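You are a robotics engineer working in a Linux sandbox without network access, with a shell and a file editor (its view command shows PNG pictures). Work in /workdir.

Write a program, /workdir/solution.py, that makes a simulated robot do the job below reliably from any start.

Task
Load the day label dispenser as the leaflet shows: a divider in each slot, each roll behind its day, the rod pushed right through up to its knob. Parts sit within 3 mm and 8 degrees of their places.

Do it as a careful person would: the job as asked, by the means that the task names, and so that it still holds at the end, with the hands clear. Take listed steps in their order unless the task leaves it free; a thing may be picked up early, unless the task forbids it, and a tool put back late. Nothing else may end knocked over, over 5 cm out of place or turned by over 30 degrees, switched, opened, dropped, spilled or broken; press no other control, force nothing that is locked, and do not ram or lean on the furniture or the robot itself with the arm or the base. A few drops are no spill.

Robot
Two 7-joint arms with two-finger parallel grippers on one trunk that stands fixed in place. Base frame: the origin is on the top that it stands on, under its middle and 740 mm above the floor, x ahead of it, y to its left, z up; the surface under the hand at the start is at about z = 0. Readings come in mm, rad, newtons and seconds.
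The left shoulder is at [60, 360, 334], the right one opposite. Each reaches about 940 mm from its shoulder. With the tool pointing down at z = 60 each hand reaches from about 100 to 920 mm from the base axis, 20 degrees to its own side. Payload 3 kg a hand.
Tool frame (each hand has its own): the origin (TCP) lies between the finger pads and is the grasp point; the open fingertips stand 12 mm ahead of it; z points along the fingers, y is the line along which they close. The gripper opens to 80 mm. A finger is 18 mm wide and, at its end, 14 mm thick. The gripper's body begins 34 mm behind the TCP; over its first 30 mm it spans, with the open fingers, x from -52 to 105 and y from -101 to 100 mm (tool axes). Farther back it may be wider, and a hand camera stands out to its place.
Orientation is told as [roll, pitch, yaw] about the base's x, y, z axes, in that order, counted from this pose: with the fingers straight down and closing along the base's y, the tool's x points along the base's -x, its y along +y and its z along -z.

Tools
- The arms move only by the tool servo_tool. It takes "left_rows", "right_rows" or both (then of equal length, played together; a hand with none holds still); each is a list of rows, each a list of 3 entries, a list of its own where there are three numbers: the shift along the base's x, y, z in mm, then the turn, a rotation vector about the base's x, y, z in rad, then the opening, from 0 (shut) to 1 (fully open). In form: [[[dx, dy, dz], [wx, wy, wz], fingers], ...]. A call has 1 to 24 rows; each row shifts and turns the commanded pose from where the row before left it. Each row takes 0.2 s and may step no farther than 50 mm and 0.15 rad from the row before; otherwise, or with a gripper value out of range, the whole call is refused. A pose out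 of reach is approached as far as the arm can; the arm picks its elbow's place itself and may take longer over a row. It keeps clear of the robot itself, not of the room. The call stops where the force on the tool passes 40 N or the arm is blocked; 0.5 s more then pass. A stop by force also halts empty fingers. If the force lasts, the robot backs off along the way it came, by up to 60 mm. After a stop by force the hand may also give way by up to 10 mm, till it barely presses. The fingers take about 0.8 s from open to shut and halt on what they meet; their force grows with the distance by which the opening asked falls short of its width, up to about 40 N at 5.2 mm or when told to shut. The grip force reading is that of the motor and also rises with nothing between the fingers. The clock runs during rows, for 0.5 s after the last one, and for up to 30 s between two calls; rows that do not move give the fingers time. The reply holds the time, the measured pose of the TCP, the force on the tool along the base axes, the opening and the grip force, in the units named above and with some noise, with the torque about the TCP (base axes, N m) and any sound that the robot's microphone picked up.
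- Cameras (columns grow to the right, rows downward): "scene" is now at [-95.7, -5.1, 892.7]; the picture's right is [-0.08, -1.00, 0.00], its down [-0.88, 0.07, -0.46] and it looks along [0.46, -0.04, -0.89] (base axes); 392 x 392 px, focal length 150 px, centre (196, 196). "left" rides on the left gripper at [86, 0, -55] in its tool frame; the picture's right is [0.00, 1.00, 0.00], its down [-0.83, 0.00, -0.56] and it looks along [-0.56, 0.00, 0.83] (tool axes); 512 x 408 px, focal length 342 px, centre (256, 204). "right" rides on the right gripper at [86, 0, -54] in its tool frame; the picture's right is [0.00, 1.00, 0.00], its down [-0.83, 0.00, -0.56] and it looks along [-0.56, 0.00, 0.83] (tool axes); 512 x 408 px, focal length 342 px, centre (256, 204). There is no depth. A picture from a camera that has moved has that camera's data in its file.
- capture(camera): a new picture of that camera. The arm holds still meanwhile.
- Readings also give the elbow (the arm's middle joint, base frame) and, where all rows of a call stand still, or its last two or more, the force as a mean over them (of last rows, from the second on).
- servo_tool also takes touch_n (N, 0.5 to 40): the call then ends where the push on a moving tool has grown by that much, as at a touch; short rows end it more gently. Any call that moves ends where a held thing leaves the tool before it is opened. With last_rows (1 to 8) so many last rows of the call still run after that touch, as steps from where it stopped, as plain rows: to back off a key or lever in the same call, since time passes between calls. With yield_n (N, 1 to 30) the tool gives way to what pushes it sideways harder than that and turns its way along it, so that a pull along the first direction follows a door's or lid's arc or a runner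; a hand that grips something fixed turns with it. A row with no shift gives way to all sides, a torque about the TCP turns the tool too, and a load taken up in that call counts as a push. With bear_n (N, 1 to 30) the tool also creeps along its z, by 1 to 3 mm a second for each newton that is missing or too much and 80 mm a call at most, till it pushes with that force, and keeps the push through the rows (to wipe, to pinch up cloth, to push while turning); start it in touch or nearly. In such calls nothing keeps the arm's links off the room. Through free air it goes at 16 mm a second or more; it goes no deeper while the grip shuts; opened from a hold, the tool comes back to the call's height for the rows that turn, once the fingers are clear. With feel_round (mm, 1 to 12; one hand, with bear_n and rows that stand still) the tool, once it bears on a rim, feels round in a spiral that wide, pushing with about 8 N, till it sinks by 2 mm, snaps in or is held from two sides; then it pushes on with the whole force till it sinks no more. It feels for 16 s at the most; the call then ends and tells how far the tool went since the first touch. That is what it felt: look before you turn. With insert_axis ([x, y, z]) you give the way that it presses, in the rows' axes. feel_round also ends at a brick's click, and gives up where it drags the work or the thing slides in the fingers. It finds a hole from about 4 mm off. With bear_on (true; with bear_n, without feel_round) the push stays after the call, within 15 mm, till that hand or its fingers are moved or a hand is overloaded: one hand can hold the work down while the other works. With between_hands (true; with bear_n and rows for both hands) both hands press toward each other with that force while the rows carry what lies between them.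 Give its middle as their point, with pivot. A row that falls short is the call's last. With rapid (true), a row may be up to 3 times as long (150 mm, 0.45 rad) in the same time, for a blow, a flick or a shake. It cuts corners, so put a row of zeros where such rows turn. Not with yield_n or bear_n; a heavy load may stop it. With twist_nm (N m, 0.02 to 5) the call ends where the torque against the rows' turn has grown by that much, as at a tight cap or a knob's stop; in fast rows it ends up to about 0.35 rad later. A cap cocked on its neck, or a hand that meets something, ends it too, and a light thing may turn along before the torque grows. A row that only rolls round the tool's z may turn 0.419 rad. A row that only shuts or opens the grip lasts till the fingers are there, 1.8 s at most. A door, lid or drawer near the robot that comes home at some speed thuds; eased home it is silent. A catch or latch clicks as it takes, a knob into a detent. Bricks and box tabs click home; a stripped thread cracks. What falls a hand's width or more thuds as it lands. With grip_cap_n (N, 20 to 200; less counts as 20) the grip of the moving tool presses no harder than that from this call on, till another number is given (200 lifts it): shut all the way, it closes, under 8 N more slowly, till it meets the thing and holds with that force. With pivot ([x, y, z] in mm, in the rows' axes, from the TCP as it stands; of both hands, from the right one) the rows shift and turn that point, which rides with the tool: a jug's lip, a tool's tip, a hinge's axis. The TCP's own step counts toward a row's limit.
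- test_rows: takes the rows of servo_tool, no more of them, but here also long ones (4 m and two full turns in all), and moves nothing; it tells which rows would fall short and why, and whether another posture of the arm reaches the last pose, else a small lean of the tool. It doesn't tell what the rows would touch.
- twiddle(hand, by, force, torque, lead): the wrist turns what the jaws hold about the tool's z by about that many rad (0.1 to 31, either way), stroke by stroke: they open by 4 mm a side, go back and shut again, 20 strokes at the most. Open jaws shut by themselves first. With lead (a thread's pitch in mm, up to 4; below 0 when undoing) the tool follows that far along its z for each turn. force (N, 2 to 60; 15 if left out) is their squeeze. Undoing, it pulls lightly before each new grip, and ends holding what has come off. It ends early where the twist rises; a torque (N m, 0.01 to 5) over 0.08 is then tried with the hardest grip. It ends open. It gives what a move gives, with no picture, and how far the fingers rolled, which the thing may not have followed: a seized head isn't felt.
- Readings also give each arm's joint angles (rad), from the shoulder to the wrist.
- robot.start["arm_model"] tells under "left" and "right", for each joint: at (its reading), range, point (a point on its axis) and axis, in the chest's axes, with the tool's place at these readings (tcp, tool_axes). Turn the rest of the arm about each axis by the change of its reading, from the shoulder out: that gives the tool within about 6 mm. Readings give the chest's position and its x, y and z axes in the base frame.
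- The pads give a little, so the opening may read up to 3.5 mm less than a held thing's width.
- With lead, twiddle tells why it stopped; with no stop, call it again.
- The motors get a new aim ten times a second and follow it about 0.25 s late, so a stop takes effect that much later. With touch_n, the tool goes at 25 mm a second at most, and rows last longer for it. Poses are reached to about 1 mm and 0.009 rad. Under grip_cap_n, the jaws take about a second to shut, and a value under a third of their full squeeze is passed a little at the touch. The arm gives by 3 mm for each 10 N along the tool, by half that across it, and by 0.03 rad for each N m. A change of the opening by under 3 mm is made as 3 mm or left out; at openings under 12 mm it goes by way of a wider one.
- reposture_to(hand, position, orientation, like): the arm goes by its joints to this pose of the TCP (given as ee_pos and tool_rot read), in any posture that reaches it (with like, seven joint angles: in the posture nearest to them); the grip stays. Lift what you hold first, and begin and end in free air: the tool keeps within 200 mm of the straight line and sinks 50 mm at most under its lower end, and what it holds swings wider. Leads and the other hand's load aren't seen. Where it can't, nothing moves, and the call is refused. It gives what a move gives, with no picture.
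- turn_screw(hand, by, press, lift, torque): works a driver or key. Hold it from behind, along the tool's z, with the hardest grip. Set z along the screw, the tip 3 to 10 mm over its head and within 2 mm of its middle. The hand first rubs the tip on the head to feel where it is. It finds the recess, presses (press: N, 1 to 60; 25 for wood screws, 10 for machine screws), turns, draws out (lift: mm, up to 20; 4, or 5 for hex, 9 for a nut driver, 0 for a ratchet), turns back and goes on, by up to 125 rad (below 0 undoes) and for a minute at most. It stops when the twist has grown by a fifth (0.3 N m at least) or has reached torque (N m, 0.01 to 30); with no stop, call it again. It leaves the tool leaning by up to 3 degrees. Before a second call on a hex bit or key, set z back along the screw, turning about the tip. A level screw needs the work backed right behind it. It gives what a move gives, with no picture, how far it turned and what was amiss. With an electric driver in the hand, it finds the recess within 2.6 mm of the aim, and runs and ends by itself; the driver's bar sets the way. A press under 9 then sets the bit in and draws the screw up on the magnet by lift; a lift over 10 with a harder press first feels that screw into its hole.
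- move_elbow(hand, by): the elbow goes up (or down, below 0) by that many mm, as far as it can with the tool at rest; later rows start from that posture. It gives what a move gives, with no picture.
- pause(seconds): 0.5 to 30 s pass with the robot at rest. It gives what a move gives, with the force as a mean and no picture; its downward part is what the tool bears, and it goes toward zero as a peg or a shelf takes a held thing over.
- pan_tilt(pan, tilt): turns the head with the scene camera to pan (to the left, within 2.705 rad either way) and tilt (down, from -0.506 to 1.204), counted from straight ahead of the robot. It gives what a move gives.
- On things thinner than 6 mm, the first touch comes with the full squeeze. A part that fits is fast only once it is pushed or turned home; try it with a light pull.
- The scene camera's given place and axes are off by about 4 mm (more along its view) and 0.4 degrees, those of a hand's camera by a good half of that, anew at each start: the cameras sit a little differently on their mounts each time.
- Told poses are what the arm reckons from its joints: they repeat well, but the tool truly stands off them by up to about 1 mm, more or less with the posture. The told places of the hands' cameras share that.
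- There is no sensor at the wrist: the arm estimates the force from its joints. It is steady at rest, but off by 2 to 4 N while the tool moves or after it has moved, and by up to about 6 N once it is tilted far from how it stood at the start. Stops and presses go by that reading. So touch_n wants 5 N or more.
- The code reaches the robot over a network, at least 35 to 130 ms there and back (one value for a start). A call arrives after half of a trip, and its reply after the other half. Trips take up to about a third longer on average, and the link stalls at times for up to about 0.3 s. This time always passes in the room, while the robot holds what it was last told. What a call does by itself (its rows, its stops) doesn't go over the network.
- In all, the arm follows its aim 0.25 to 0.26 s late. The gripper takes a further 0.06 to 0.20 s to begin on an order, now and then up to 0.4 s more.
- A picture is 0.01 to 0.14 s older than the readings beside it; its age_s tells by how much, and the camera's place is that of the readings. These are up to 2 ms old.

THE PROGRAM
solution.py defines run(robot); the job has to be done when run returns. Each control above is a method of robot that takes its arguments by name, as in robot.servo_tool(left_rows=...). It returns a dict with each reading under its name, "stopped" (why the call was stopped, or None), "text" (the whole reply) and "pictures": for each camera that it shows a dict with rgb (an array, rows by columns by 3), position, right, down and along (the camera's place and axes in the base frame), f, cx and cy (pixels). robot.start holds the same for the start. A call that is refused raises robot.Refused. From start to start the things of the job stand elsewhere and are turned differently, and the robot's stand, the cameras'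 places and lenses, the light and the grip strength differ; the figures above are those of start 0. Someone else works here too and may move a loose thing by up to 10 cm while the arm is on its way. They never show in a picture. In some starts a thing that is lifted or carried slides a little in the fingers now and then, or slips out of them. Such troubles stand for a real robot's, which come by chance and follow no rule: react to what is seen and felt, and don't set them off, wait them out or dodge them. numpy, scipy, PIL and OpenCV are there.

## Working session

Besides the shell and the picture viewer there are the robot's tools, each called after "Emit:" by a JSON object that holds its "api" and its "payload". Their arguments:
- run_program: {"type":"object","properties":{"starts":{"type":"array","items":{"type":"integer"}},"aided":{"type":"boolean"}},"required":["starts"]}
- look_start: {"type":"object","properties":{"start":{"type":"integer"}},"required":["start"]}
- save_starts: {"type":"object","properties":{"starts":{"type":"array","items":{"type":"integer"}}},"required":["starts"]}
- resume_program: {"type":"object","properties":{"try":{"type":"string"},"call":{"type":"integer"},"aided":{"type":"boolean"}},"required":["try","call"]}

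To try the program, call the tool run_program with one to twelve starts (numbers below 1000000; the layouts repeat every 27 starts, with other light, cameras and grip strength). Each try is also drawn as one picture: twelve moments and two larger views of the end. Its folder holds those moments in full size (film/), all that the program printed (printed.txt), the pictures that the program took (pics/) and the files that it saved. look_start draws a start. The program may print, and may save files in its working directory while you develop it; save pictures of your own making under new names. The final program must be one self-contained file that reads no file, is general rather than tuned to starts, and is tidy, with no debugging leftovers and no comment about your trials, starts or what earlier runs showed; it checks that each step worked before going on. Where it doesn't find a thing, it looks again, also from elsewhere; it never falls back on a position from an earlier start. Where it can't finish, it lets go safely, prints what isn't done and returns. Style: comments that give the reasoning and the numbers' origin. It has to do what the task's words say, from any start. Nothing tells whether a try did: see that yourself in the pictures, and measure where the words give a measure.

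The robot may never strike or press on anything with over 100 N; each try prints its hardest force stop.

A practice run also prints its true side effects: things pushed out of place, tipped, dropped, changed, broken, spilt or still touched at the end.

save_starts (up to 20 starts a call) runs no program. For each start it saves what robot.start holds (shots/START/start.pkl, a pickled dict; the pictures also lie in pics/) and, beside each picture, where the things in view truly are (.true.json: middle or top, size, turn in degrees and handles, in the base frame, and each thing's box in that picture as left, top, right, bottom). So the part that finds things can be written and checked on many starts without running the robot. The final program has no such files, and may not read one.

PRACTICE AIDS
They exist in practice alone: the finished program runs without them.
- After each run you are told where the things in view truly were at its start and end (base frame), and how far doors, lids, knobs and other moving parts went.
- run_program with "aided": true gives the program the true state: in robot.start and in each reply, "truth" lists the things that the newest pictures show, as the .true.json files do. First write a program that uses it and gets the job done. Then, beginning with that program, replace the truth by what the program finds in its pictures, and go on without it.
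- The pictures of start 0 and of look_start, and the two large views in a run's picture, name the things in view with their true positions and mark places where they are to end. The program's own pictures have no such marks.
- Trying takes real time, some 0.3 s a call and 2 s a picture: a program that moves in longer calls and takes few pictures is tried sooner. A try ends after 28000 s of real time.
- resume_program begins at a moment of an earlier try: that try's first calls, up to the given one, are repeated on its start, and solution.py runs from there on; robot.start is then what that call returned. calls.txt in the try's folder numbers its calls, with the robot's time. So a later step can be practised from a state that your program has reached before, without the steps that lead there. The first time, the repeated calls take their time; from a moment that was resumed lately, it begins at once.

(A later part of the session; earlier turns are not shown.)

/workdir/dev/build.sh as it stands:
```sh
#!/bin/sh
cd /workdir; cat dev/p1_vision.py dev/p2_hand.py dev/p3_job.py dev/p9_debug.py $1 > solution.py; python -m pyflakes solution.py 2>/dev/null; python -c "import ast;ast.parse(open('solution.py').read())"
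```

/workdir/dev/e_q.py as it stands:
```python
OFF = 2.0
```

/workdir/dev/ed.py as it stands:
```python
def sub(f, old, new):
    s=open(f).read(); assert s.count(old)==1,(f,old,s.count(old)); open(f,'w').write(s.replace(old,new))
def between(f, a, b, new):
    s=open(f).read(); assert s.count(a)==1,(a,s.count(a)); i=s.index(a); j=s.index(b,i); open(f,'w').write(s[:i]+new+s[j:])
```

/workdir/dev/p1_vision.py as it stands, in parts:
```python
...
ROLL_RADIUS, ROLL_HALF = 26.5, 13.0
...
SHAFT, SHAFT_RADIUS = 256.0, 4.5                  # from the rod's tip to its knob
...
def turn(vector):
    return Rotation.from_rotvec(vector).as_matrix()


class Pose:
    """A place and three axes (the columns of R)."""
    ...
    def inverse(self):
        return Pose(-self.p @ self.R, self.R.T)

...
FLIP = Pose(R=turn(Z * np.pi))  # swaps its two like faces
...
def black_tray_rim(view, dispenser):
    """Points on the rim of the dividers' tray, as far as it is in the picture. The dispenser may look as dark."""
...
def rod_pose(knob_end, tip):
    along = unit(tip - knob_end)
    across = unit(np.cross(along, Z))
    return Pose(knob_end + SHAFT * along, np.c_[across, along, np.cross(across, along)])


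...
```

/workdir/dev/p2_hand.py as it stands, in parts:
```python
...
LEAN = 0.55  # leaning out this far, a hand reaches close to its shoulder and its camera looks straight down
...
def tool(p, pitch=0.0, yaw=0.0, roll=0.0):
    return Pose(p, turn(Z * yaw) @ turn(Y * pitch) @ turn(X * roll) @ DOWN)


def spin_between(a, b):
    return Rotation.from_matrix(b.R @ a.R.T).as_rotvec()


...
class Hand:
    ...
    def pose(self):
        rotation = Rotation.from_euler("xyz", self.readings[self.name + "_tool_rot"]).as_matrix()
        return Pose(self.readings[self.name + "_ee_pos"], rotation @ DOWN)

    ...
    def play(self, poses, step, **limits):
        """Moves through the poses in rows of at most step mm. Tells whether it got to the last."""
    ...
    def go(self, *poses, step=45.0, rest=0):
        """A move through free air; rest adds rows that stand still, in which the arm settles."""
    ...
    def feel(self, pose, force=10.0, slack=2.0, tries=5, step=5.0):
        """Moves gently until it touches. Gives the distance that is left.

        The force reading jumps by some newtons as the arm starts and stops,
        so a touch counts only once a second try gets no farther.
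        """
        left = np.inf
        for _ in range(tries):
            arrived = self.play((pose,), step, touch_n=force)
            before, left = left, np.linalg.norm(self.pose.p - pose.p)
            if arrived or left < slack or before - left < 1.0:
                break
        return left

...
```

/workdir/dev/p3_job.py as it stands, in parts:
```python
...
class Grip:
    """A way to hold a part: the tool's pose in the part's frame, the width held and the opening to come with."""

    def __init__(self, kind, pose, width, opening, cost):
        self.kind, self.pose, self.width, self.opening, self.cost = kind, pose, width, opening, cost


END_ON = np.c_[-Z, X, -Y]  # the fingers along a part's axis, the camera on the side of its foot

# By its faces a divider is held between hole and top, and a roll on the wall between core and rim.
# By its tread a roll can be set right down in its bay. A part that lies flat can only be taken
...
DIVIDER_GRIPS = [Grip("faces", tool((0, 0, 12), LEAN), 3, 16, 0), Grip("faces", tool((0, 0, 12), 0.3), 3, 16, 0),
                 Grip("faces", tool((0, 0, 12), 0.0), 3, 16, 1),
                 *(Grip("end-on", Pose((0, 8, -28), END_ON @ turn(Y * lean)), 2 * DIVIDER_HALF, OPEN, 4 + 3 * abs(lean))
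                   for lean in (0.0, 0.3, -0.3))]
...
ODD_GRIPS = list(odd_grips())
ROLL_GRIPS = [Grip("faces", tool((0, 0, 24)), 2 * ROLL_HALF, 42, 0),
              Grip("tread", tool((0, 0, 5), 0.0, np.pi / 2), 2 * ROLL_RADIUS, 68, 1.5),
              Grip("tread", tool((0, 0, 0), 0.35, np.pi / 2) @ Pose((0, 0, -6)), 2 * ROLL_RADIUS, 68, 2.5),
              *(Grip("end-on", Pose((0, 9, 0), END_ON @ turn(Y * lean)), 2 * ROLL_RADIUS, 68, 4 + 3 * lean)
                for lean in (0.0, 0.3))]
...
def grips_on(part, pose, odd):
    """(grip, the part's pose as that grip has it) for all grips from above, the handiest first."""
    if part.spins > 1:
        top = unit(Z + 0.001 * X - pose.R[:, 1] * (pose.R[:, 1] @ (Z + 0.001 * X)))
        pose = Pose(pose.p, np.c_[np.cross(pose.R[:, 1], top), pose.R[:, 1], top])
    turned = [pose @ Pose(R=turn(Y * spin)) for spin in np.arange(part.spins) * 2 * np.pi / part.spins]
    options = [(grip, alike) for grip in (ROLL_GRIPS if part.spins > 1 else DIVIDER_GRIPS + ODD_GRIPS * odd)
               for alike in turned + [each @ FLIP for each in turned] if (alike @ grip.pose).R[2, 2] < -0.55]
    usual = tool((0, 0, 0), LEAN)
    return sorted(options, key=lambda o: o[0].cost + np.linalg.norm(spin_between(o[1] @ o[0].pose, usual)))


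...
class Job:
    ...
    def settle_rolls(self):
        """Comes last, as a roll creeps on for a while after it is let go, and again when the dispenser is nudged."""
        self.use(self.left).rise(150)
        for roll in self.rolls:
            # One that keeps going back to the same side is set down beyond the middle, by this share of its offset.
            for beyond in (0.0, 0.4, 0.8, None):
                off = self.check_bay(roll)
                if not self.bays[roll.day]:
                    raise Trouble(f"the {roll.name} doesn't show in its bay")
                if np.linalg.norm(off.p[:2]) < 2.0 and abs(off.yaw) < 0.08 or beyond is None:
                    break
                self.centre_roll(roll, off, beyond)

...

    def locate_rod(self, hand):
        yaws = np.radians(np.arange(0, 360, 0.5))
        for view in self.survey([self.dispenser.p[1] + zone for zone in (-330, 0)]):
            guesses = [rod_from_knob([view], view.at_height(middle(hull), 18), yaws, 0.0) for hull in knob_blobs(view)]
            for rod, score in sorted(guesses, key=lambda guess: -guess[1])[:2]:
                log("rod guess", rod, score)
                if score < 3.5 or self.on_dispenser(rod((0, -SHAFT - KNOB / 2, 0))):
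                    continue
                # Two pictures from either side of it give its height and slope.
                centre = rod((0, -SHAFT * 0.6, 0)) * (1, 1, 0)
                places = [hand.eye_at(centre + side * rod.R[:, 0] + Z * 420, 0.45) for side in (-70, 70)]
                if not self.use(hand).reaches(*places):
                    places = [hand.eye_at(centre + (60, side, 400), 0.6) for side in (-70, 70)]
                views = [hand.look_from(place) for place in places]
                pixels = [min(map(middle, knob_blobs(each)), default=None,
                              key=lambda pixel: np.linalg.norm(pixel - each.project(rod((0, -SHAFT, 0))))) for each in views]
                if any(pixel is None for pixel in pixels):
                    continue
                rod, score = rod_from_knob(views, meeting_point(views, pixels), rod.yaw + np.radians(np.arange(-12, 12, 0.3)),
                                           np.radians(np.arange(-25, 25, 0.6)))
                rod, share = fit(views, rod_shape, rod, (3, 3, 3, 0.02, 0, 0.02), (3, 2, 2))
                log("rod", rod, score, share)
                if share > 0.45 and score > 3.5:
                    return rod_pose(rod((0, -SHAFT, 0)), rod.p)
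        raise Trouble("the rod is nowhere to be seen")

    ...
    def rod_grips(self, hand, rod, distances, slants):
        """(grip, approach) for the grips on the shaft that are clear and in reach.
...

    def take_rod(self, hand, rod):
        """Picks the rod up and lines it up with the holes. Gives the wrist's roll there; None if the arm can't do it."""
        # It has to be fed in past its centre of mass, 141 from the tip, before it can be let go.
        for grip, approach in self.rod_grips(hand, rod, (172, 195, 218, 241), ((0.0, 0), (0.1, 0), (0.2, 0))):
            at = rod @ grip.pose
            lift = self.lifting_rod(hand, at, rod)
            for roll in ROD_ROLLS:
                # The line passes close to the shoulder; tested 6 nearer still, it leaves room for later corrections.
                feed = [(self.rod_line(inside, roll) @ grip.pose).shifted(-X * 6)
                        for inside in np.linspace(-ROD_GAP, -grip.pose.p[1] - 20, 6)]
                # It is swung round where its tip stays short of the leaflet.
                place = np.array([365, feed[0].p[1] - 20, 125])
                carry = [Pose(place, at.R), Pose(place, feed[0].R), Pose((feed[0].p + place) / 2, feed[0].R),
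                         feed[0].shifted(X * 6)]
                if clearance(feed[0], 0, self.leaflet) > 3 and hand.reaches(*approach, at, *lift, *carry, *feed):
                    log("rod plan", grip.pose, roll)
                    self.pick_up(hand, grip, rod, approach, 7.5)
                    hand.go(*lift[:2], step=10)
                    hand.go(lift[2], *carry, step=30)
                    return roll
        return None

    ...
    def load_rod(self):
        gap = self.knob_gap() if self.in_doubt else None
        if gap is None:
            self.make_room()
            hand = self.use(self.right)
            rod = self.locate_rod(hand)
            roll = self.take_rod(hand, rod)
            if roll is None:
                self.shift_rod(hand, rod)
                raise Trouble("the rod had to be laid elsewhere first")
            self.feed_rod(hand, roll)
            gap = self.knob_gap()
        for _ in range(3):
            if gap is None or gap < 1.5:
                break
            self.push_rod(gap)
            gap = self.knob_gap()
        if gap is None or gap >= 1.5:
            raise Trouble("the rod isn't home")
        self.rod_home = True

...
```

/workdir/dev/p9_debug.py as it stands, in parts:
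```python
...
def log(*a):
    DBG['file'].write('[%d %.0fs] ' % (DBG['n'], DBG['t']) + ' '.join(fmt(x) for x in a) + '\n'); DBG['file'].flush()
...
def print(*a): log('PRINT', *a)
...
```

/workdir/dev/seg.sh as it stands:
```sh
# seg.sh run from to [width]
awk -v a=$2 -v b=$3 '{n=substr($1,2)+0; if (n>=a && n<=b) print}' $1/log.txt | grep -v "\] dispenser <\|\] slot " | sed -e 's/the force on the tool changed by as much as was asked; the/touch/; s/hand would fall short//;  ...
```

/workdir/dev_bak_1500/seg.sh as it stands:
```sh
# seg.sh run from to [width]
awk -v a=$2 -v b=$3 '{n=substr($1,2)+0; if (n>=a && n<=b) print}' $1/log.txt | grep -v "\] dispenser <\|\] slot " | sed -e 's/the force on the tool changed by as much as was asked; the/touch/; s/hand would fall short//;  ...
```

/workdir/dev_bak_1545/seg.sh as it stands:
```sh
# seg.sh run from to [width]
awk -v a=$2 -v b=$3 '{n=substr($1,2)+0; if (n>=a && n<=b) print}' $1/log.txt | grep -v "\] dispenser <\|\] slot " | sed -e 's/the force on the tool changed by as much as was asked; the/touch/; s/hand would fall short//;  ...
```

```bash
cd /workdir; sh dev/seg.sh runs/053_start47 470 520; tail -20 runs/053_start47/log.txt; cat runs/053_start47/printed.txt | tail -30
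```

```text
[470 518s] ! ['stopped in row 10 (right hand): touch'] [-1.8, -0.8, -1.7] [317.7, -240.3, 44.4]
[471 519s] ! ['stopped in row 1 (right hand): touch '] [-2.5, -0.2, -1.8] [318.4, -240.4, 45.3]
[471 519s] rod pushed 0.00 2.82
[477 527s] off right [-1. 1.4 -1.3] [ 0.002 -0.005 0.001]
[477 527s] knob [0.6861 0.1745] 0.86 -137.00 44.56
[480 532s] bay 0 <[2.54 0.31 0. ] [0. 0. 0.18]> 0.89 2.50 True
[483 536s] off left [-3.7 -0.9 -0.1] [ 0.007 -0.001 0.002]
[492 549s] off left [ 2.4 0.2 -0.5] [ 0.002 -0.003 0.002]
[492 549s] bay 0 <[2.5 0.2 0. ] [ 0. 0. -0.03]> 0.83 2.00 True
[504 567s] bay 0 <[-1.33 -0.14 0. ] [0. 0. 0.29]> 0.77 -1.88 True
[506 568s] bay 1 <[-0.07 0.26 0. ] [0. 0. 0.5]> 0.74 0.25 True
[508 569s] bay 2 <[1.14 0.42 0. ] [ 0. 0. -0.01]> 0.60 1.00 True
[510 570s] bay 3 <[0.07 0.29 0. ] [0. 0. 0.05]> 0.58 0.75 True
[512 571s] bay 4 <[-0.18 -1.16 0. ] [ 0. 0. -0.21]> 0.81 0.25 True
[514 572s] bay 5 <[-1.15 -0.57 0. ] [ 0. 0. -0.23]> 0.63 -1.00 True
[516 573s] bay 6 <[-0.73 -0.91 0. ] [0. 0. 0.46]> 0.92 -0.38 True
[516 573s] PRINT The dispenser is loaded.
[518 578s] TRUE day label dispenser [-8.5 0. 33. ] 0.00 0
[518 578s] TRUE monday label roll [-3.2 98.9 45. ] 1.00 54
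[518 578s] TRUE tuesday label roll [-0.5 66.2 45. ] 1.00 36
[518 578s] TRUE wednesday label roll [ 0.2 33. 45. ] 1.00 34
[518 578s] TRUE thursday label roll [ 0.7 0.7 45. ] 1.00 33
[518 578s] TRUE friday label roll [ -0.2 -34.1 45. ] 0.00 36
[518 578s] TRUE saturday label roll [ -0.7 -66.6 45. ] 0.00 36
[518 578s] TRUE sunday label roll [ 0.1 -99.9 45. ] 1.00 36
[518 578s] TRUE roll divider [-0.1 82. 37. ] 0.00 0
[518 578s] TRUE roll divider [ -1.3 -16.6 37. ] 0.00 0
[518 578s] TRUE roll divider [ 0.4 -49.6 37. ] 0.00 0
[518 578s] TRUE roll divider [-0.6 49.5 37. ] 0.00 0
[518 578s] TRUE roll divider [-0.8 15.9 37. ] 0.00 0
[518 578s] TRUE roll divider [ 0.2 -83.1 37. ] 0.00 0
[518 578s] TRUE dispenser rod [ 0.2 -7.8 44. ] 1.00 23
[514 572s] dispenser <[364.37 -90.54  -0.75] [  0.     0.   -16.37]> 1.00
[514 572s] bay 5 <[-1.15 -0.57  0.  ] [ 0.    0.   -0.23]> 0.63 -1.00 True
[516 573s] dispenser <[363.97 -90.73  -0.78] [  0.     0.   -16.45]> 1.00
[516 573s] bay 6 <[-0.73 -0.91  0.  ] [0.   0.   0.46]> 0.92 -0.38 True
[516 573s] PRINT The dispenser is loaded.
[518 578s]   TRUE day label dispenser [-8.5  0.  33. ] 0.00 0
[518 578s]   TRUE monday label roll [-3.2 98.9 45. ] 1.00 54
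[518 578s]   TRUE tuesday label roll [-0.5 66.2 45. ] 1.00 36
[518 578s]   TRUE wednesday label roll [ 0.2 33.  45. ] 1.00 34
[518 578s]   TRUE thursday label roll [ 0.7  0.7 45. ] 1.00 33
[518 578s]   TRUE friday label roll [ -0.2 -34.1  45. ] 0.00 36
[518 578s]   TRUE saturday label roll [ -0.7 -66.6  45. ] 0.00 36
[518 578s]   TRUE sunday label roll [  0.1 -99.9  45. ] 1.00 36
[518 578s]   TRUE roll divider [-0.1 82.  37. ] 0.00 0
[518 578s]   TRUE roll divider [ -1.3 -16.6  37. ] 0.00 0
[518 578s]   TRUE roll divider [  0.4 -49.6  37. ] 0.00 0
[518 578s]   TRUE roll divider [-0.6 49.5 37. ] 0.00 0
[518 578s]   TRUE roll divider [-0.8 15.9 37. ] 0.00 0
[518 578s]   TRUE roll divider [  0.2 -83.1  37. ] 0.00 0
[518 578s]   TRUE dispenser rod [ 0.2 -7.8 44. ] 1.00 23
```

```bash
cd /workdir; sh dev/seg.sh runs/053_start45 195 340 170 | head -120
```

```text
[197 224s] inspect Tuesday roll <[233.05 186.09 30.43] [ -0. -0. -179.97]> 0.96
[198 224s] take left faces <[247.18 186.1 49.83] [ 0.04 -143.94 0.01]> 5.30
[200 228s] felt 2.03
[201 230s] closed 25.80
[203 232s] ! ['stopped in row 1 (left hand): the held thing left the tool; the commanded pose is now the '] [0.8, 3.6, 0.9] [246.2, 186.1, 73.7]
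[203 232s] PRINT Trouble: the part slipped out of the fingers.
[203 232s] TROUBLE the part slipped out of the fingers
[207 236s] bay 1 <[0. 0. 0.] [0. 0. 0.]> 0.00 None False
[219 244s] inspect Tuesday roll <[235.09 185.23 31.15] [0. 0. 0.18]> 0.80
[220 244s] take left faces <[249.22 185.27 50.55] [ 0.22 -143.94 0.07]> 7.21
[222 250s] felt 0.23
[223 251s] closed 25.80
[228 256s] held <[-2.11 0.08 0.1 ] [0. 0. 0.]> 0.85
[228 256s] print 0.89 0.40
[230 259s] roll in 1 0.00 0.93
[234 264s] bay 1 <[ 2.2 -0.56 0. ] [ 0. 0. -0.08]> 0.73 2.38 True
[244 272s] inspect Wednesday roll <[234.73 312.14 29.58] [ 0. 0. 72.29]> 0.83
[245 272s] test left : row 9, 10, 11 (row 9: joint 4 at its end (1 is at the shoulder); short by 26.0 mm and 0.0 rad; no clear posture reaches th
[246 272s] test left : row 7, 8, 9, 10, 11 (row 7: the arm would meet the robot's body; short by 8.0 mm and 0.175 rad; no clear posture reaches t
[247 272s] test left : row 9, 10, 11 (row 9: the arm would meet the robot's body; short by 4.0 mm and 0.0 rad; no clear posture reaches the last 
[248 272s] test left : row 6, 7, 8, 9, 10, 11 (row 6: the arm would meet the robot's body; short by 2.0 mm and 0.087 rad; no clear posture reache
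[249 272s] test left : row 7, 8, 9, 10, 11 (row 7: joint 2, 4 at its end (1 is at the shoulder); short by 5.0 mm and 0.192 rad; no clear posture 
[250 272s] test left : row 11, 12, 13, 14 (row 11: joint 2, 4 at its end (1 is at the shoulder); short by 12.0 mm and 0.0 rad; no clear posture r
[251 272s] test left : row 8, 9, 10, 11, 12, 13 (row 8: joint 2, 4 at its end (1 is at the shoulder); short by 2.0 mm and 0.052 rad; no clear pos
[252 272s] test left : row 8, 9, 10, 11, 12, 13 (row 8: the arm would meet the robot's body; short by 4.0 mm and 0.192 rad; no clear posture reac
[253 272s] test left : row 8, 9, 10, 11, 12, 13 (row 8: the arm would meet the robot's body; short by 2.0 mm and 0.07 rad; no clear posture reach
[254 272s] test left : row 3, 4, 5, 6, 7 (row 3: the arm would meet the robot's body; short by 8.0 mm and 0.07 rad; no clear posture reaches the 
[255 272s] take left tread <[237.22 313.17 34.94] [ -28.39 -153.77 20.23]> 4.26
[257 278s] ! ['stopped in row 7 (left hand): touch c'] [2.1, 0.6, 3.4] [239.4, 314.7, 40.3]
[258 279s] ! ['stopped in row 2 (left hand): touch c'] [1.9, 2.2, 4.8] [239.1, 315.0, 40.4]
[258 279s] felt 6.06
[260 282s] PRINT Trouble: the fingers missed the part.
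[260 282s] TROUBLE the fingers missed the part
[263 285s] bay 2 <[0. 0. 0.] [0. 0. 0.]> 0.00 None False
[275 294s] inspect Wednesday roll <[235.68 312.92 31.89] [ 0. 0. 72.09]> 0.75
[276 294s] test left : row 9, 10 (row 9: joint 4 at its end (1 is at the shoulder); short by 25.0 mm and 0.0 rad; no clear posture reaches the la
[277 294s] test left : row 6, 7, 8, 9, 10 (row 6: the arm would meet the robot's body; short by 5.0 mm and 0.105 rad; no clear posture reaches th
[278 294s] test left : row 9, 10 (row 9: the arm would meet the robot's body; short by 3.0 mm and 0.0 rad; no clear posture reaches the last pose
[279 294s] test left : row 6, 7, 8, 9, 10 (row 6: the arm would meet the robot's body; short by 5.0 mm and 0.192 rad; no clear posture reaches th
[280 294s] test left : row 6, 7, 8, 9, 10 (row 6: joint 2, 4 at its end (1 is at the shoulder); short by 1.0 mm and 0.087 rad; no clear posture r
[281 294s] test left : row 11, 12, 13 (row 11: joint 2, 4 at its end (1 is at the shoulder); short by 10.0 mm and 0.0 rad; no clear posture reach
[282 294s] test left : row 8, 9, 10, 11, 12 (row 8: joint 2, 4 at its end (1 is at the shoulder); short by 2.0 mm and 0.087 rad; no clear posture
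[283 294s] test left : row 7, 8, 9, 10, 11, 12 (row 7: the arm would meet the robot's body; short by 1.0 mm and 0.052 rad; no clear posture reach
[284 294s] test left : row 8, 9, 10, 11, 12 (row 8: the arm would meet the robot's body; short by 5.0 mm and 0.157 rad; no clear posture reaches 
[285 294s] test left : row 11, 12 (row 11: joint 4 at its end (1 is at the shoulder); short by 20.0 mm and 0.0 rad; no clear posture reaches the 
[286 294s] test left : row 7, 8, 9, 10, 11, 12, 13, 14, 15, 16, 17, 18 (row 7: the arm would meet the robot's body; short by 1.0 mm and 0.105 rad
[287 294s] test left : row 9, 10, 11 (row 9: joint 2, 4 at its end (1 is at the shoulder); short by 17.0 mm and 0.0 rad; no clear posture reaches
[288 294s] test left : row 3, 4, 5, 6 (row 3: the arm would meet the robot's body; short by 10.0 mm and 0.175 rad; no clear posture reaches the l
[289 294s] test left : row 11, 12, 13, 14, 15, 16, 17 (row 11: the arm would meet the robot's body; short by 2.0 mm and 0.175 rad; another postur
[292 298s] test right : row 16 (row 16: the arm is stretched; short by 11.0 mm and 0.0 rad; another posture of the arm reaches the last pose)
[293 298s] test right : row 15, 16, 17 (row 15: the arm is stretched; short by 19.0 mm and 0.0 rad; another posture of the arm reaches the last p
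[298 307s] inspect Wednesday roll <[233.45 313.29 31.91] [ 0. 0. 71.86]> 0.78
[299 307s] test right : row 4, 5, 6, 7, 8, 9 (row 4: the arm would meet the other arm; short by 9.0 mm and 0.175 rad; no clear posture reaches th [399.1 549.5 301.1] [109
[300 307s] test right : row 4, 5, 6, 7, 8 (row 4: the arm would meet the other arm; short by 5.0 mm and 0.105 rad; no clear posture reaches the l [399.1 549.5 301.1] [109
[301 307s] test right : row 4, 5, 6, 7, 8, 9, 10 (row 4: the arm would meet the other arm; short by 10.0 mm and 0.227 rad; no clear posture reach [399.1 549.5 301.1] [109
[302 307s] test right : row 5, 6, 7, 8 (row 5: the arm would meet the other arm; short by 5.0 mm and 0.14 rad; no clear posture reaches the last [399.1 549.5 301.1] [109.
[303 307s] test right : row 7, 8 (row 7: the arm would meet the robot's body; short by 15.0 mm and 0.0 rad; no clear posture reaches the last pos
[304 307s] test right : row 19, 20 (row 19: the arm would meet the robot's body; short by 28.0 mm and 0.0 rad; no clear posture reaches the last 
[305 307s] test right : row 14, 15, 16, 17, 18, 19 (row 14: the arm would meet the other arm; short by 1.0 mm and 0.14 rad; no clear posture reac [399.1 549.5 301.1] [109
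[306 307s] test right : row 12, 13, 14, 15, 16, 17, 18 (row 12: the arm would meet the other arm; short by 2.0 mm and 0.175 rad; no clear posture [399.1 549.5 301.1] [109
[307 307s] test right : row 10, 11, 12, 13, 14, 15, 16, 17, 18 (row 10: the arm would meet the other arm; short by 1.0 mm and 0.052 rad; no clear [399.1 549.5 301.1] [109
[308 307s] test right : row 8, 9, 10, 11, 12, 13, 14, 15, 16, 17, 18, 19 (row 8: the arm would meet the other arm; short by 1.0 mm and 0.07 rad; [399.1 549.5 301.1] [109.
[309 307s] test right : row 5, 6, 7, 8, 9, 10, 11, 12, 13, 14 (row 5: the arm would meet the other arm; short by 4.0 mm and 0.279 rad; no clear p [399.1 549.5 301.1] [109
[310 307s] test right : row 8, 9 (row 8: the arm would meet the robot's body; short by 28.0 mm and 0.0 rad; no clear posture reaches the last pos
[311 307s] test right : row 2, 3, 4 (row 2: the arm would meet the other arm; short by 17.0 mm and 0.157 rad; no clear posture reaches the last p [399.1 549.5 301.1] [109
[312 307s] test right : row 9, 10, 11, 12, 13 (row 9: the arm would meet the other arm; short by 4.0 mm and 0.262 rad; another posture of the arm [399.1 549.5 301.1] [109
[318 317s] inspect Wednesday roll <[235.8 313.33 31.84] [ 0. 0. 72.15]> 0.79
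[319 317s] test left : row 9, 10 (row 9: joint 4 at its end (1 is at the shoulder); short by 26.0 mm and 0.0 rad; no clear posture reaches the la
[320 317s] test left : row 6, 7, 8, 9, 10 (row 6: the arm would meet the robot's body; short by 5.0 mm and 0.105 rad; no clear posture reaches th
[321 317s] test left : row 9, 10 (row 9: the arm would meet the robot's body; short by 3.0 mm and 0.0 rad; no clear posture reaches the last pose
[322 317s] test left : row 6, 7, 8, 9, 10 (row 6: the arm would meet the robot's body; short by 5.0 mm and 0.209 rad; no clear posture reaches th
[323 317s] test left : row 6, 7, 8, 9, 10 (row 6: joint 2, 4 at its end (1 is at the shoulder); short by 1.0 mm and 0.105 rad; no clear posture r
[324 317s] test left : row 11, 12, 13 (row 11: joint 2, 4 at its end (1 is at the shoulder); short by 12.0 mm and 0.0 rad; no clear posture reach
[325 317s] test left : row 8, 9, 10, 11, 12 (row 8: joint 2, 4 at its end (1 is at the shoulder); short by 1.0 mm and 0.087 rad; no clear posture
[326 317s] test left : row 7, 8, 9, 10, 11, 12 (row 7: the arm would meet the robot's body; short by 1.0 mm and 0.07 rad; no clear posture reache
[327 317s] test left : row 8, 9, 10, 11, 12 (row 8: the arm would meet the robot's body; short by 5.0 mm and 0.175 rad; no clear posture reaches 
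[328 317s] test left : row 7, 8, 9, 10, 11, 12, 13, 14, 15, 16, 17, 18 (row 7: the arm would meet the robot's body; short by 1.0 mm and 0.105 rad
[329 317s] test left : row 9, 10, 11 (row 9: joint 2, 4 at its end (1 is at the shoulder); short by 18.0 mm and 0.0 rad; no clear posture reaches
[330 317s] test left : row 11, 12 (row 11: joint 4 at its end (1 is at the shoulder); short by 20.0 mm and 0.0 rad; no clear posture reaches the 
[331 317s] test left : row 3, 4, 5, 6 (row 3: the arm would meet the robot's body; short by 10.0 mm and 0.175 rad; no clear posture reaches the l
[332 317s] test left : row 11, 12, 13, 14, 15, 16, 17 (row 11: the arm would meet the robot's body; short by 2.0 mm and 0.192 rad; another postur
[337 324s] off right [-1.5 -2.3 -0.3] [ 0.004 -0.005 0.002]
[337 324s] PRINT Trouble: no hand can get at the Wednesday roll.
[337 324s] TROUBLE no hand can get at the Wednesday roll
[339 326s] bay 2 <[0. 0. 0.] [0. 0. 0.]> 0.00 None False
```

```bash
cd /workdir; sh dev/seg.sh runs/053_start45 360 640 170 | grep -v " test " | head -80; sed -n '256,260p' runs/053_start45/calls.txt | cut -c1-400
```

```text
[363 338s] take left tread <[238.17 314.13 37.11] [ -28.59 -153.71 20.19]> 5.50
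[365 344s] ! ['stopped in row 11 (left hand): touch '] [0.7, -0.7, 2.1] [238.2, 314.8, 41.0]
[366 345s] ! ['stopped in row 1 (left hand): touch c'] [-1.0, 0.8, 4.8] [238.5, 315.3, 40.8]
[366 345s] felt 3.88
[368 348s] PRINT Trouble: the fingers missed the part.
[368 348s] TROUBLE the fingers missed the part
[370 350s] bay 2 <[0. 0. 0.] [0. 0. 0.]> 0.00 None False
[382 359s] inspect Wednesday roll <[236.04 313.4 31.98] [ 0. 0. 72.11]> 0.77
[405 370s] off right [ 0.5 -1.7 -1.5] [ 0.005 0.002 -0. ]
[405 370s] inspect Wednesday roll <[233.68 313.39 32.45] [ 0. 0. 71.56]> 0.77
[425 380s] inspect Wednesday roll <[235.95 313.54 31.78] [ 0. 0. 72.09]> 0.77
[444 387s] PRINT Trouble: no hand can get at the Wednesday roll.
[444 387s] TROUBLE no hand can get at the Wednesday roll
[446 390s] bay 2 <[0. 0. 0.] [0. 0. 0.]> 0.00 None False
[459 402s] inspect Wednesday roll <[236.11 313.14 31.55] [-0.74 -0.65 71.86]> 0.77
[470 402s] take left tread <[238.53 314.18 36.94] [ -29.32 -154.45 20.36]> 4.93
[472 409s] ! ['stopped in row 11 (left hand): touch '] [0.5, 3.5, 2.3] [238.9, 315.2, 41.2]
[473 410s] ! ['stopped in row 1 (left hand): touch c'] [1.9, 0.3, 4.9] [239.6, 315.8, 40.9]
[473 410s] felt 4.41
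[475 412s] PRINT Trouble: the fingers missed the part.
[475 412s] TROUBLE the fingers missed the part
[477 414s] bay 2 <[0. 0. 0.] [0. 0. 0.]> 0.00 None False
[489 423s] inspect Wednesday roll <[236.34 313.69 31.58] [ 0. 0. 71.98]> 0.75
[510 433s] off right [2. 1.2 0.1] [-0.001 0.003 0.003]
[512 435s] inspect Wednesday roll <[234.41 313.64 31.24] [-1.04 -0.56 72.2 ]> 0.87
[532 444s] inspect Wednesday roll <[235.74 312.35 30.27] [ 0. 0. 72.35]> 0.82
[551 452s] PRINT Trouble: no hand can get at the Wednesday roll.
[551 452s] TROUBLE no hand can get at the Wednesday roll
[553 454s] bay 2 <[0. 0. 0.] [0. 0. 0.]> 0.00 None False
[566 466s] inspect Wednesday roll <[235.79 312.37 30.12] [ 0. 0. 72.29]> 0.81
[577 466s] take left tread <[238.28 313.4 35.48] [ -28.39 -153.77 20.23]> 4.02
[579 473s] ! ['stopped in row 12 (left hand): touch '] [1.6, 2.1, 1.5] [238.0, 314.1, 41.1]
[580 474s] ! ['stopped in row 2 (left hand): touch c'] [1.5, 1.5, 2.9] [238.2, 314.3, 40.7]
[580 474s] felt 5.30
[582 476s] PRINT Trouble: the fingers missed the part.
[582 476s] TROUBLE the fingers missed the part
[584 479s] bay 2 <[0. 0. 0.] [0. 0. 0.]> 0.00 None False
[596 487s] inspect Wednesday roll <[236.77 313.9 32.2 ] [ 0. 0. 71.86]> 0.77
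[599 487s] take left faces <[242.81 332.36 46.3 ] [ 76.94 -106.16 39.22]> 29.78
[601 496s] felt 1.75
[602 497s] closed 25.80
[607 503s] held <[-0.83 -0.3 0.48] [0. 0. 0.]> 0.75
[607 503s] print 0.89 0.37
[609 506s] roll in 2 0.00 1.78
[613 510s] off left [ 1.9 -0.6 0. ] [-0.009 0.003 -0.006]
[613 510s] bay 2 <[-2.92 0.58 0. ] [0. 0. 0.12]> 0.91 -2.25 True
[623 517s] inspect Thursday roll <[359.76 136.52 32.24] [ 0. 0. -0.21]> 0.90
[624 517s] take left faces <[373.89 136.46 51.65] [ -0.26 -143.94 -0.09]> 18.35
[626 522s] felt 1.34
[627 523s] closed 25.80
[632 528s] off left [-2. -0.6 1.2] [-0.002 -0.002 0.004]
[632 528s] held <[-0.8 -0.2 1.16] [0. 0. 0.]> 0.62
[632 528s] print 0.92 0.64
[634 531s] roll in 3 0.00 0.62
[638 534s] bay 3 <[-0.12 0.11 0. ] [ 0. 0. -0.46]> 0.80 0.50 True
256 276.1 s servo_tool
257 278.1 s servo_tool
258 279.2 s servo_tool
259 279.9 s servo_tool
260 281.5 s servo_tool
```

```bash
cd /workdir/dev; ls ../runs/053_start45/v2[3-7]*; python show.py 2 ../runs/053_start45/v242.pkl ../runs/053_start45/v244.pkl; cat show.py
```

```text
../runs/053_start45/v234.pkl
../runs/053_start45/v239.pkl
../runs/053_start45/v242.pkl
../runs/053_start45/v244.pkl
../runs/053_start45/v263.pkl
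../runs/053_start45/v267.pkl
../runs/053_start45/v270.pkl
../runs/053_start45/v273.pkl
../runs/053_start45/v275.pkl
import sys,pickle,numpy as np
from dbg import sheet
ims=[]
for f in sys.argv[2:]:
    d=pickle.load(open(f,'rb')); ims.append(d['pic']['rgb'][::-1,::-1])
sheet(ims,int(sys.argv[1]))
```

View /tmp/a.png

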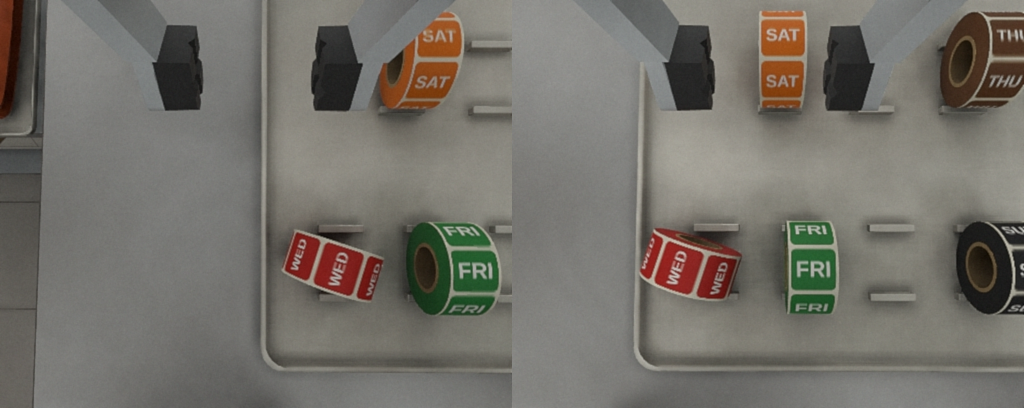

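```bash
cd /workdir; sh dev/seg.sh runs/053_start49 245 290 200 | grep -v " test " | head -40; echo; sh dev/seg.sh runs/053_start47 355 440 200 | grep -v " test "; python dev/miss.py runs/05[13]_*/ 2>&1 | tail -40
```

```text
[253 290s] inspect Thursday roll <[358.16 135.87 32.29] [ 0. 0. 179.93]> 0.90
[254 290s] take left faces <[372.28 135.85 51.69] [ -0.09 -143.94 -0.03]> 18.58
[256 295s] felt 3.09
[258 298s] PRINT Trouble: the fingers missed the part.
[258 298s] TROUBLE the fingers missed the part
[261 300s] off left [-0.5 -1.4 -1.4] [-0.001 0.004 -0.001]
[261 300s] bay 3 <[0. 0. 0.] [0. 0. 0.]> 0.00 None False
[273 310s] inspect Thursday roll <[357.39 135.82 31.42] [ 0. 0. -0.17]> 0.90
[274 310s] take left tread <[358.94 135.82 36.17] [ 117.36 -117.72 -18.7 ]> 9.15
[276 317s] felt 0.87
[277 318s] closed 52.60
[283 328s] off left [ 1.2 0.1 -2.2] [-0.006 0. 0.002]
[283 328s] held <[ 0.45 -1.76 1.18] [-0.15 0. 0. ]> 0.72
[285 332s] ! ['stopped in row 12 (left hand): touch '] [-1.3, 0.0, 1.4] [357.1, -74.8, 49.7]
[286 333s] roll in 3 0.00 2.11
[290 340s] bay 3 <[ 0.74 -0.3 0. ] [0. 0. 0.07]> 0.79 1.38 True

[358 387s] bay 6 <[-0.65 -1.01 0. ] [0. 0. 0.36]> 0.89 -0.50 True
[358 387s] room -45.20
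[363 394s] rod guess <[ 471.15 -486.7 18. ] [ 0. -0. -72.5]> 5.25
[368 398s] rod <[ 470.19 -485.75 24.25] [ 2.21 -1.61 -71.51]> 5.36 0.73
[371 398s] rod plan <[ 0. -172. 0.] [ 127.28 -127.28 -0. ]> 0.20
[373 403s] ! ['stopped in row 6 (right hand): touch '] [-0.6, 1.3, -2.0] [306.3, -540.9, 24.2]
[374 404s] ! ['stopped in row 2 (right hand): touch '] [-0.6, 0.3, -1.1] [306.5, -540.7, 24.3]
[374 404s] felt 7.78
[376 406s] PRINT Trouble: the fingers missed the part.
[376 406s] TROUBLE the fingers missed the part
[381 411s] room -43.65
[384 413s] rod guess <[ 472.32 -486.98 18. ] [ 0. -0. -72.5]> 5.50
[389 416s] rod <[ 470.48 -485.85 24.15] [ 2.16 -1.58 -71.51]> 5.58 0.71
[392 416s] rod plan <[ 0. -195. -0.] [-127.28 127.28 -0. ]> 0.20
[394 421s] ! ['stopped in row 7 (right hand): touch '] [-0.7, 1.1, 1.6] [286.4, -547.8, 24.0]
[395 422s] ! ['stopped in row 2 (right hand): touch '] [-0.1, -0.1, -0.7] [286.2, -547.7, 24.0]
[395 422s] felt 8.38
[397 424s] PRINT Trouble: the fingers missed the part.
[397 424s] TROUBLE the fingers missed the part
[401 428s] room -43.88
[404 430s] rod guess <[ 471.56 -486.82 18. ] [ 0. -0. -72.5]> 5.42
[409 433s] rod <[ 469.9 -485.96 23.44] [ 2.14 -1.56 -71.58]> 5.86 0.69
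[412 433s] rod plan <[ -0. -218. -0.] [-127.28 127.28 -0. ]> 0.20
[414 439s] ! ['stopped in row 6 (right hand): touch '] [-1.2, 2.0, 0.9] [262.3, -554.5, 24.2]
[415 440s] ! ['stopped in row 2 (right hand): touch '] [-0.1, 1.2, -0.3] [262.3, -554.7, 24.2]
[415 440s] felt 10.22
[417 443s] PRINT Trouble: the fingers missed the part.
[417 443s] TROUBLE the fingers missed the part
[421 447s] room -44.28
[424 449s] rod guess <[ 470.85 -486.98 18. ] [ 0. -0. -72.5]> 5.46
[429 452s] rod <[ 470.39 -485.87 23.54] [ 2.31 -1.69 -71.54]> 5.82 0.74
[432 452s] rod plan <[ 0. -240.94 1.22] [-127.28 127.28 -0. ]> 0.20
[434 459s] felt 1.28
[435 460s] closed 8.80
== runs/051_start44/
== runs/053_start45/
198 l faces at [247 186  50] tilt 36/0 gap 5.30 | part [233 186  30] slope 90 sh 0.96 felt 2.03 w 25.80 ->  the part slipped out 
255 l tread at [237 313  35] tilt 26/18 gap 4.26 | part [235 312  30] slope 90 sh 0.83 felt 6.06 ->  the fingers missed th
363 l tread at [238 314  37] tilt 26/18 gap 5.50 | part [236 313  32] slope 90 sh 0.78 felt 3.88 ->  the fingers missed th
470 l tread at [239 314  37] tilt 26/18 gap 4.93 | part [236 313  32] slope 89 sh 0.77 felt 4.41 ->  the fingers missed th
577 l tread at [238 313  35] tilt 26/18 gap 4.02 | part [236 312  30] slope 90 sh 0.81 felt 5.30 ->  the fingers missed th
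696 l faces at [248 129  51] tilt 36/0 gap 31.3 | part [234 129  32] slope 90 sh 0.95 felt 1.56 w 25.80 felt 8.66 ->  the fingers missed th
== runs/053_start46/
190 l faces at [372 298  52] tilt 36/0 gap 7.54 | part [358 298  32] slope 90 sh 0.89 felt 0.69 w 25.80 ->  the part slipped out 
357 l faces at [247 228  52] tilt 36/0 gap 44.6 | part [233 228  32] slope 90 sh 0.95 felt 2.22 w 26.00 felt 7.51 ->  the fingers missed th
== runs/053_start47/
16 r faces at [ 232 -294   57] tilt 31/0 gap 12.7 | part [ 232 -294   45] slope 89 sh 0.78 felt 1.05 w 2.70 -> ok
178 l faces at [372 199  51] tilt 36/0 gap 7.27 | part [357 199  32] slope 90 sh 0.92 felt 0.37 w 25.80 ->  the part slipped out 
344 l faces at [247 129  51] tilt 36/0 gap 43.5 | part [232 128  31] slope 90 sh 0.94 felt 0.86 w 25.80 felt 7.78 ->  the fingers missed th
== runs/053_start48/
16 r faces at [ 232 -295   59] tilt 31/0 gap 13.4 | part [ 232 -295   47] slope 89 sh 0.77 felt 1.69 w 2.80 -> ok
42 r faces at [ 347 -293   58] tilt 31/0 gap 13.6 | part [ 347 -293   46] slope 89 sh 0.78 felt 1.53 w 2.80 -> ok
94 r faces at [ 232 -342   58] tilt 31/0 gap 13.6 | part [ 232 -341   46] slope 89 sh 0.76 felt 1.23 w 2.80 -> ok
120 r faces at [ 347 -391   58] tilt 31/0 gap 19.9 | part [ 347 -392   46] slope 89 sh 0.76 felt 0.92 w 2.80 -> ok
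== runs/053_start49/
42 r faces at [ 232 -295   59] tilt 31/0 gap 13.5 | part [ 232 -295   47] slope 89 sh 0.78 felt 0.74 w 2.70 -> ok
95 r faces at [ 232 -345   59] tilt 31/0 gap 13.4 | part [ 232 -345   47] slope 89 sh 0.76 felt 0.58 w 2.70 -> ok
147 r faces at [ 231 -395   59] tilt 31/0 gap 20.8 | part [ 232 -395   47] slope 89 sh 0.76 felt 1.41 w 2.70 -> ok
254 l faces at [372 136  52] tilt 36/0 gap 18.5 | part [358 136  32] slope 90 sh 0.90 felt 3.09 ->  the fingers missed th
== runs/053_start50/
== runs/053_start51/
== runs/053_start52/
16 r faces at [ 232 -295   59] tilt 30/0 gap 12.7 | part [ 233 -295   47] slope 89 sh 0.77 felt 0.43 w 2.80 -> ok
42 r faces at [ 347 -295   59] tilt 31/0 gap 12.5 | part [ 347 -295   47] slope 89 sh 0.76 felt 1.07 w 2.70 -> ok
76 r faces at [ 347 -344   59] tilt 31/1 gap 13.2 | part [ 347 -344   47] slope 88 sh 0.76 felt 0.43 w 2.70 -> ok
102 r faces at [ 232 -343   59] tilt 31/1 gap 13.2 | part [ 232 -343   47] slope 88 sh 0.74 felt 0.49 w 2.70 -> ok
128 r faces at [ 232 -393   59] tilt 31/0 gap 20.6 | part [ 232 -393   47] slope 89 sh 0.76 felt 0.51 w 2.70 -> ok
154 r faces at [ 347 -393   58] tilt 31/0 gap 19.2 | part [ 347 -393   46] slope 89 sh 0.76 felt 0.66 w 2.70 -> ok
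== runs/053_start53/
16 r faces at [ 232 -294   59] tilt 32/1 gap 13.0 | part [ 232 -294   47] slope 88 sh 0.79 felt 1.32 w 2.60 -> ok
147 r faces at [ 232 -394   59] tilt 31/0 gap 20.3 | part [ 232 -394   47] slope 89 sh 0.78 felt 0.94 w 2.80 -> ok
== runs/053_start71/
41 r faces at [ 346 -295   59] tilt 31/1 gap 12.8 | part [ 346 -295   47] slope 88 sh 0.76 felt 0.98 w 3.00 -> ok
309 l faces at [367 269  52] tilt 36/0 gap 34.3 | part [356 277  33] slope 90 sh 0.69 felt 1.20 w 25.90 ->  the Saturday roll had
```

```bash
cd /workdir; cp -r dev dev_bak_1700; cd dev; python - <<'E'
from ed import *
sub('p2_hand.py','''        """Moves gently until it touches. Gives the distance that is left.
''','''        """Moves gently until it touches. Gives the distance that is left, or 0 if nothing was in the way.
''')
sub('p2_hand.py','''            arrived = self.play((pose,), step, touch_n=force)
            before, left = left, np.linalg.norm(self.pose.p - pose.p)
            if arrived or left < slack or before - left < 1.0:
''','''            if self.play((pose,), step, touch_n=force):
                return 0.0
            before, left = left, np.linalg.norm(self.pose.p - pose.p)
            if left < slack or before - left < 1.0:
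''')
sub('p3_job.py','''    """A way to hold a part: the tool's pose in the part's frame, the width held and the opening to come with."""

    def __init__(self, kind, pose, width, opening, cost):
        self.kind, self.pose, self.width, self.opening, self.cost = kind, pose, width, opening, cost
''','''    """A way to hold a part: the tool's pose in the part's frame, the width held and the opening to come with.

    The pads may meet the part at a slant; it then tips to line up with them as they shut.
    """

    def __init__(self, kind, pose, width, opening, cost, slant=0.0):
        self.kind, self.pose, self.width, self.opening, self.cost = kind, pose, width, opening, cost
        self.tipping = pose @ Pose(R=turn(X * slant)) @ pose.inverse()
''')
sub('p3_job.py','''ROLL_GRIPS = [Grip("faces", tool((0, 0, 24)), 2 * ROLL_HALF, 42, 0),
''','''ROLL_GRIPS = [*(Grip("faces", tool((0, 0, 24)), 2 * ROLL_HALF, 42, 4 * abs(slant), slant) for slant in (0, 0.18, -0.18)),
''')
sub('p3_job.py','''    options = [(grip, alike) for grip in (ROLL_GRIPS if part.spins > 1 else DIVIDER_GRIPS + ODD_GRIPS * odd)
               for alike in turned + [each @ FLIP for each in turned] if (alike @ grip.pose).R[2, 2] < -0.55]
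    usual = tool((0, 0, 0), LEAN)
    return sorted(options, key=lambda o: o[0].cost + np.linalg.norm(spin_between(o[1] @ o[0].pose, usual)))
''','''    grips = ROLL_GRIPS if part.spins > 1 else DIVIDER_GRIPS + ODD_GRIPS * odd
    options = [(grip, alike @ grip.tipping) for grip in grips
               for alike in turned + [each @ FLIP for each in turned] if (alike @ grip.pose).R[2, 2] < -0.55]
    usual = tool((0, 0, 0), LEAN)
    return sorted(options, key=lambda o: o[0].cost + np.linalg.norm(spin_between(o[1] @ o[0].pose, usual)))
''')
sub('p3_job.py','np.linalg.norm(off.p[:2]) < 2.0 and abs(off.yaw)','np.linalg.norm(off.p[:2]) < 1.8 and abs(off.yaw)')
sub('p3_job.py','''    def locate_rod(self, hand):
''','''    def locate_rod(self, hand):
        """The rod's pose, and points on the rim of its tray."""
''')
sub('p3_job.py','''                    return rod_pose(rod((0, -SHAFT, 0)), rod.p)
''','''                    return rod_pose(rod((0, -SHAFT, 0)), rod.p), black_tray_rim(view, self.dispenser)
''')
sub('p3_job.py','''    def take_rod(self, hand, rod):
        """Picks the rod up and lines it up with the holes. Gives the wrist's roll there; None if the arm can't do it."""
        # It has to be fed in past its centre of mass, 141 from the tip, before it can be let go.
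        for grip, approach in self.rod_grips(hand, rod, (172, 195, 218, 241), ((0.0, 0), (0.1, 0), (0.2, 0))):
''','''    def take_rod(self, hand, rod, rim):
        """Picks the rod up and lines it up with the holes. Gives the wrist's roll there; None if the arm can't."""
        def room(distance):  # within 28 of the tray's rim an open finger may come down on it
            return np.linalg.norm((rim - rod((0, -distance, 0)))[:, :2], axis=1).min(initial=28)

        # It has to be fed in past its centre of mass, 141 from the tip, before it can be let go.
        distances = sorted((172, 195, 218, 241), key=room, reverse=True)
        log("rod room", [room(d) for d in (172, 195, 218, 241)], len(rim))
        for grip, approach in self.rod_grips(hand, rod, distances, ((0.0, 0), (0.1, 0), (0.2, 0))):
''')
sub('p3_job.py','''            rod = self.locate_rod(hand)
            roll = self.take_rod(hand, rod)
''','''            rod, rim = self.locate_rod(hand)
            roll = self.take_rod(hand, rod, rim)
''')
E
cd ..; sh dev/build.sh dev/e_q.py; python -c "print(sorted((172,195,218,241), key=lambda d:28, reverse=True))"; grep -n "locate_rod\|take_rod" dev/e_*.py
```

```text
[172, 195, 218, 241]
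```

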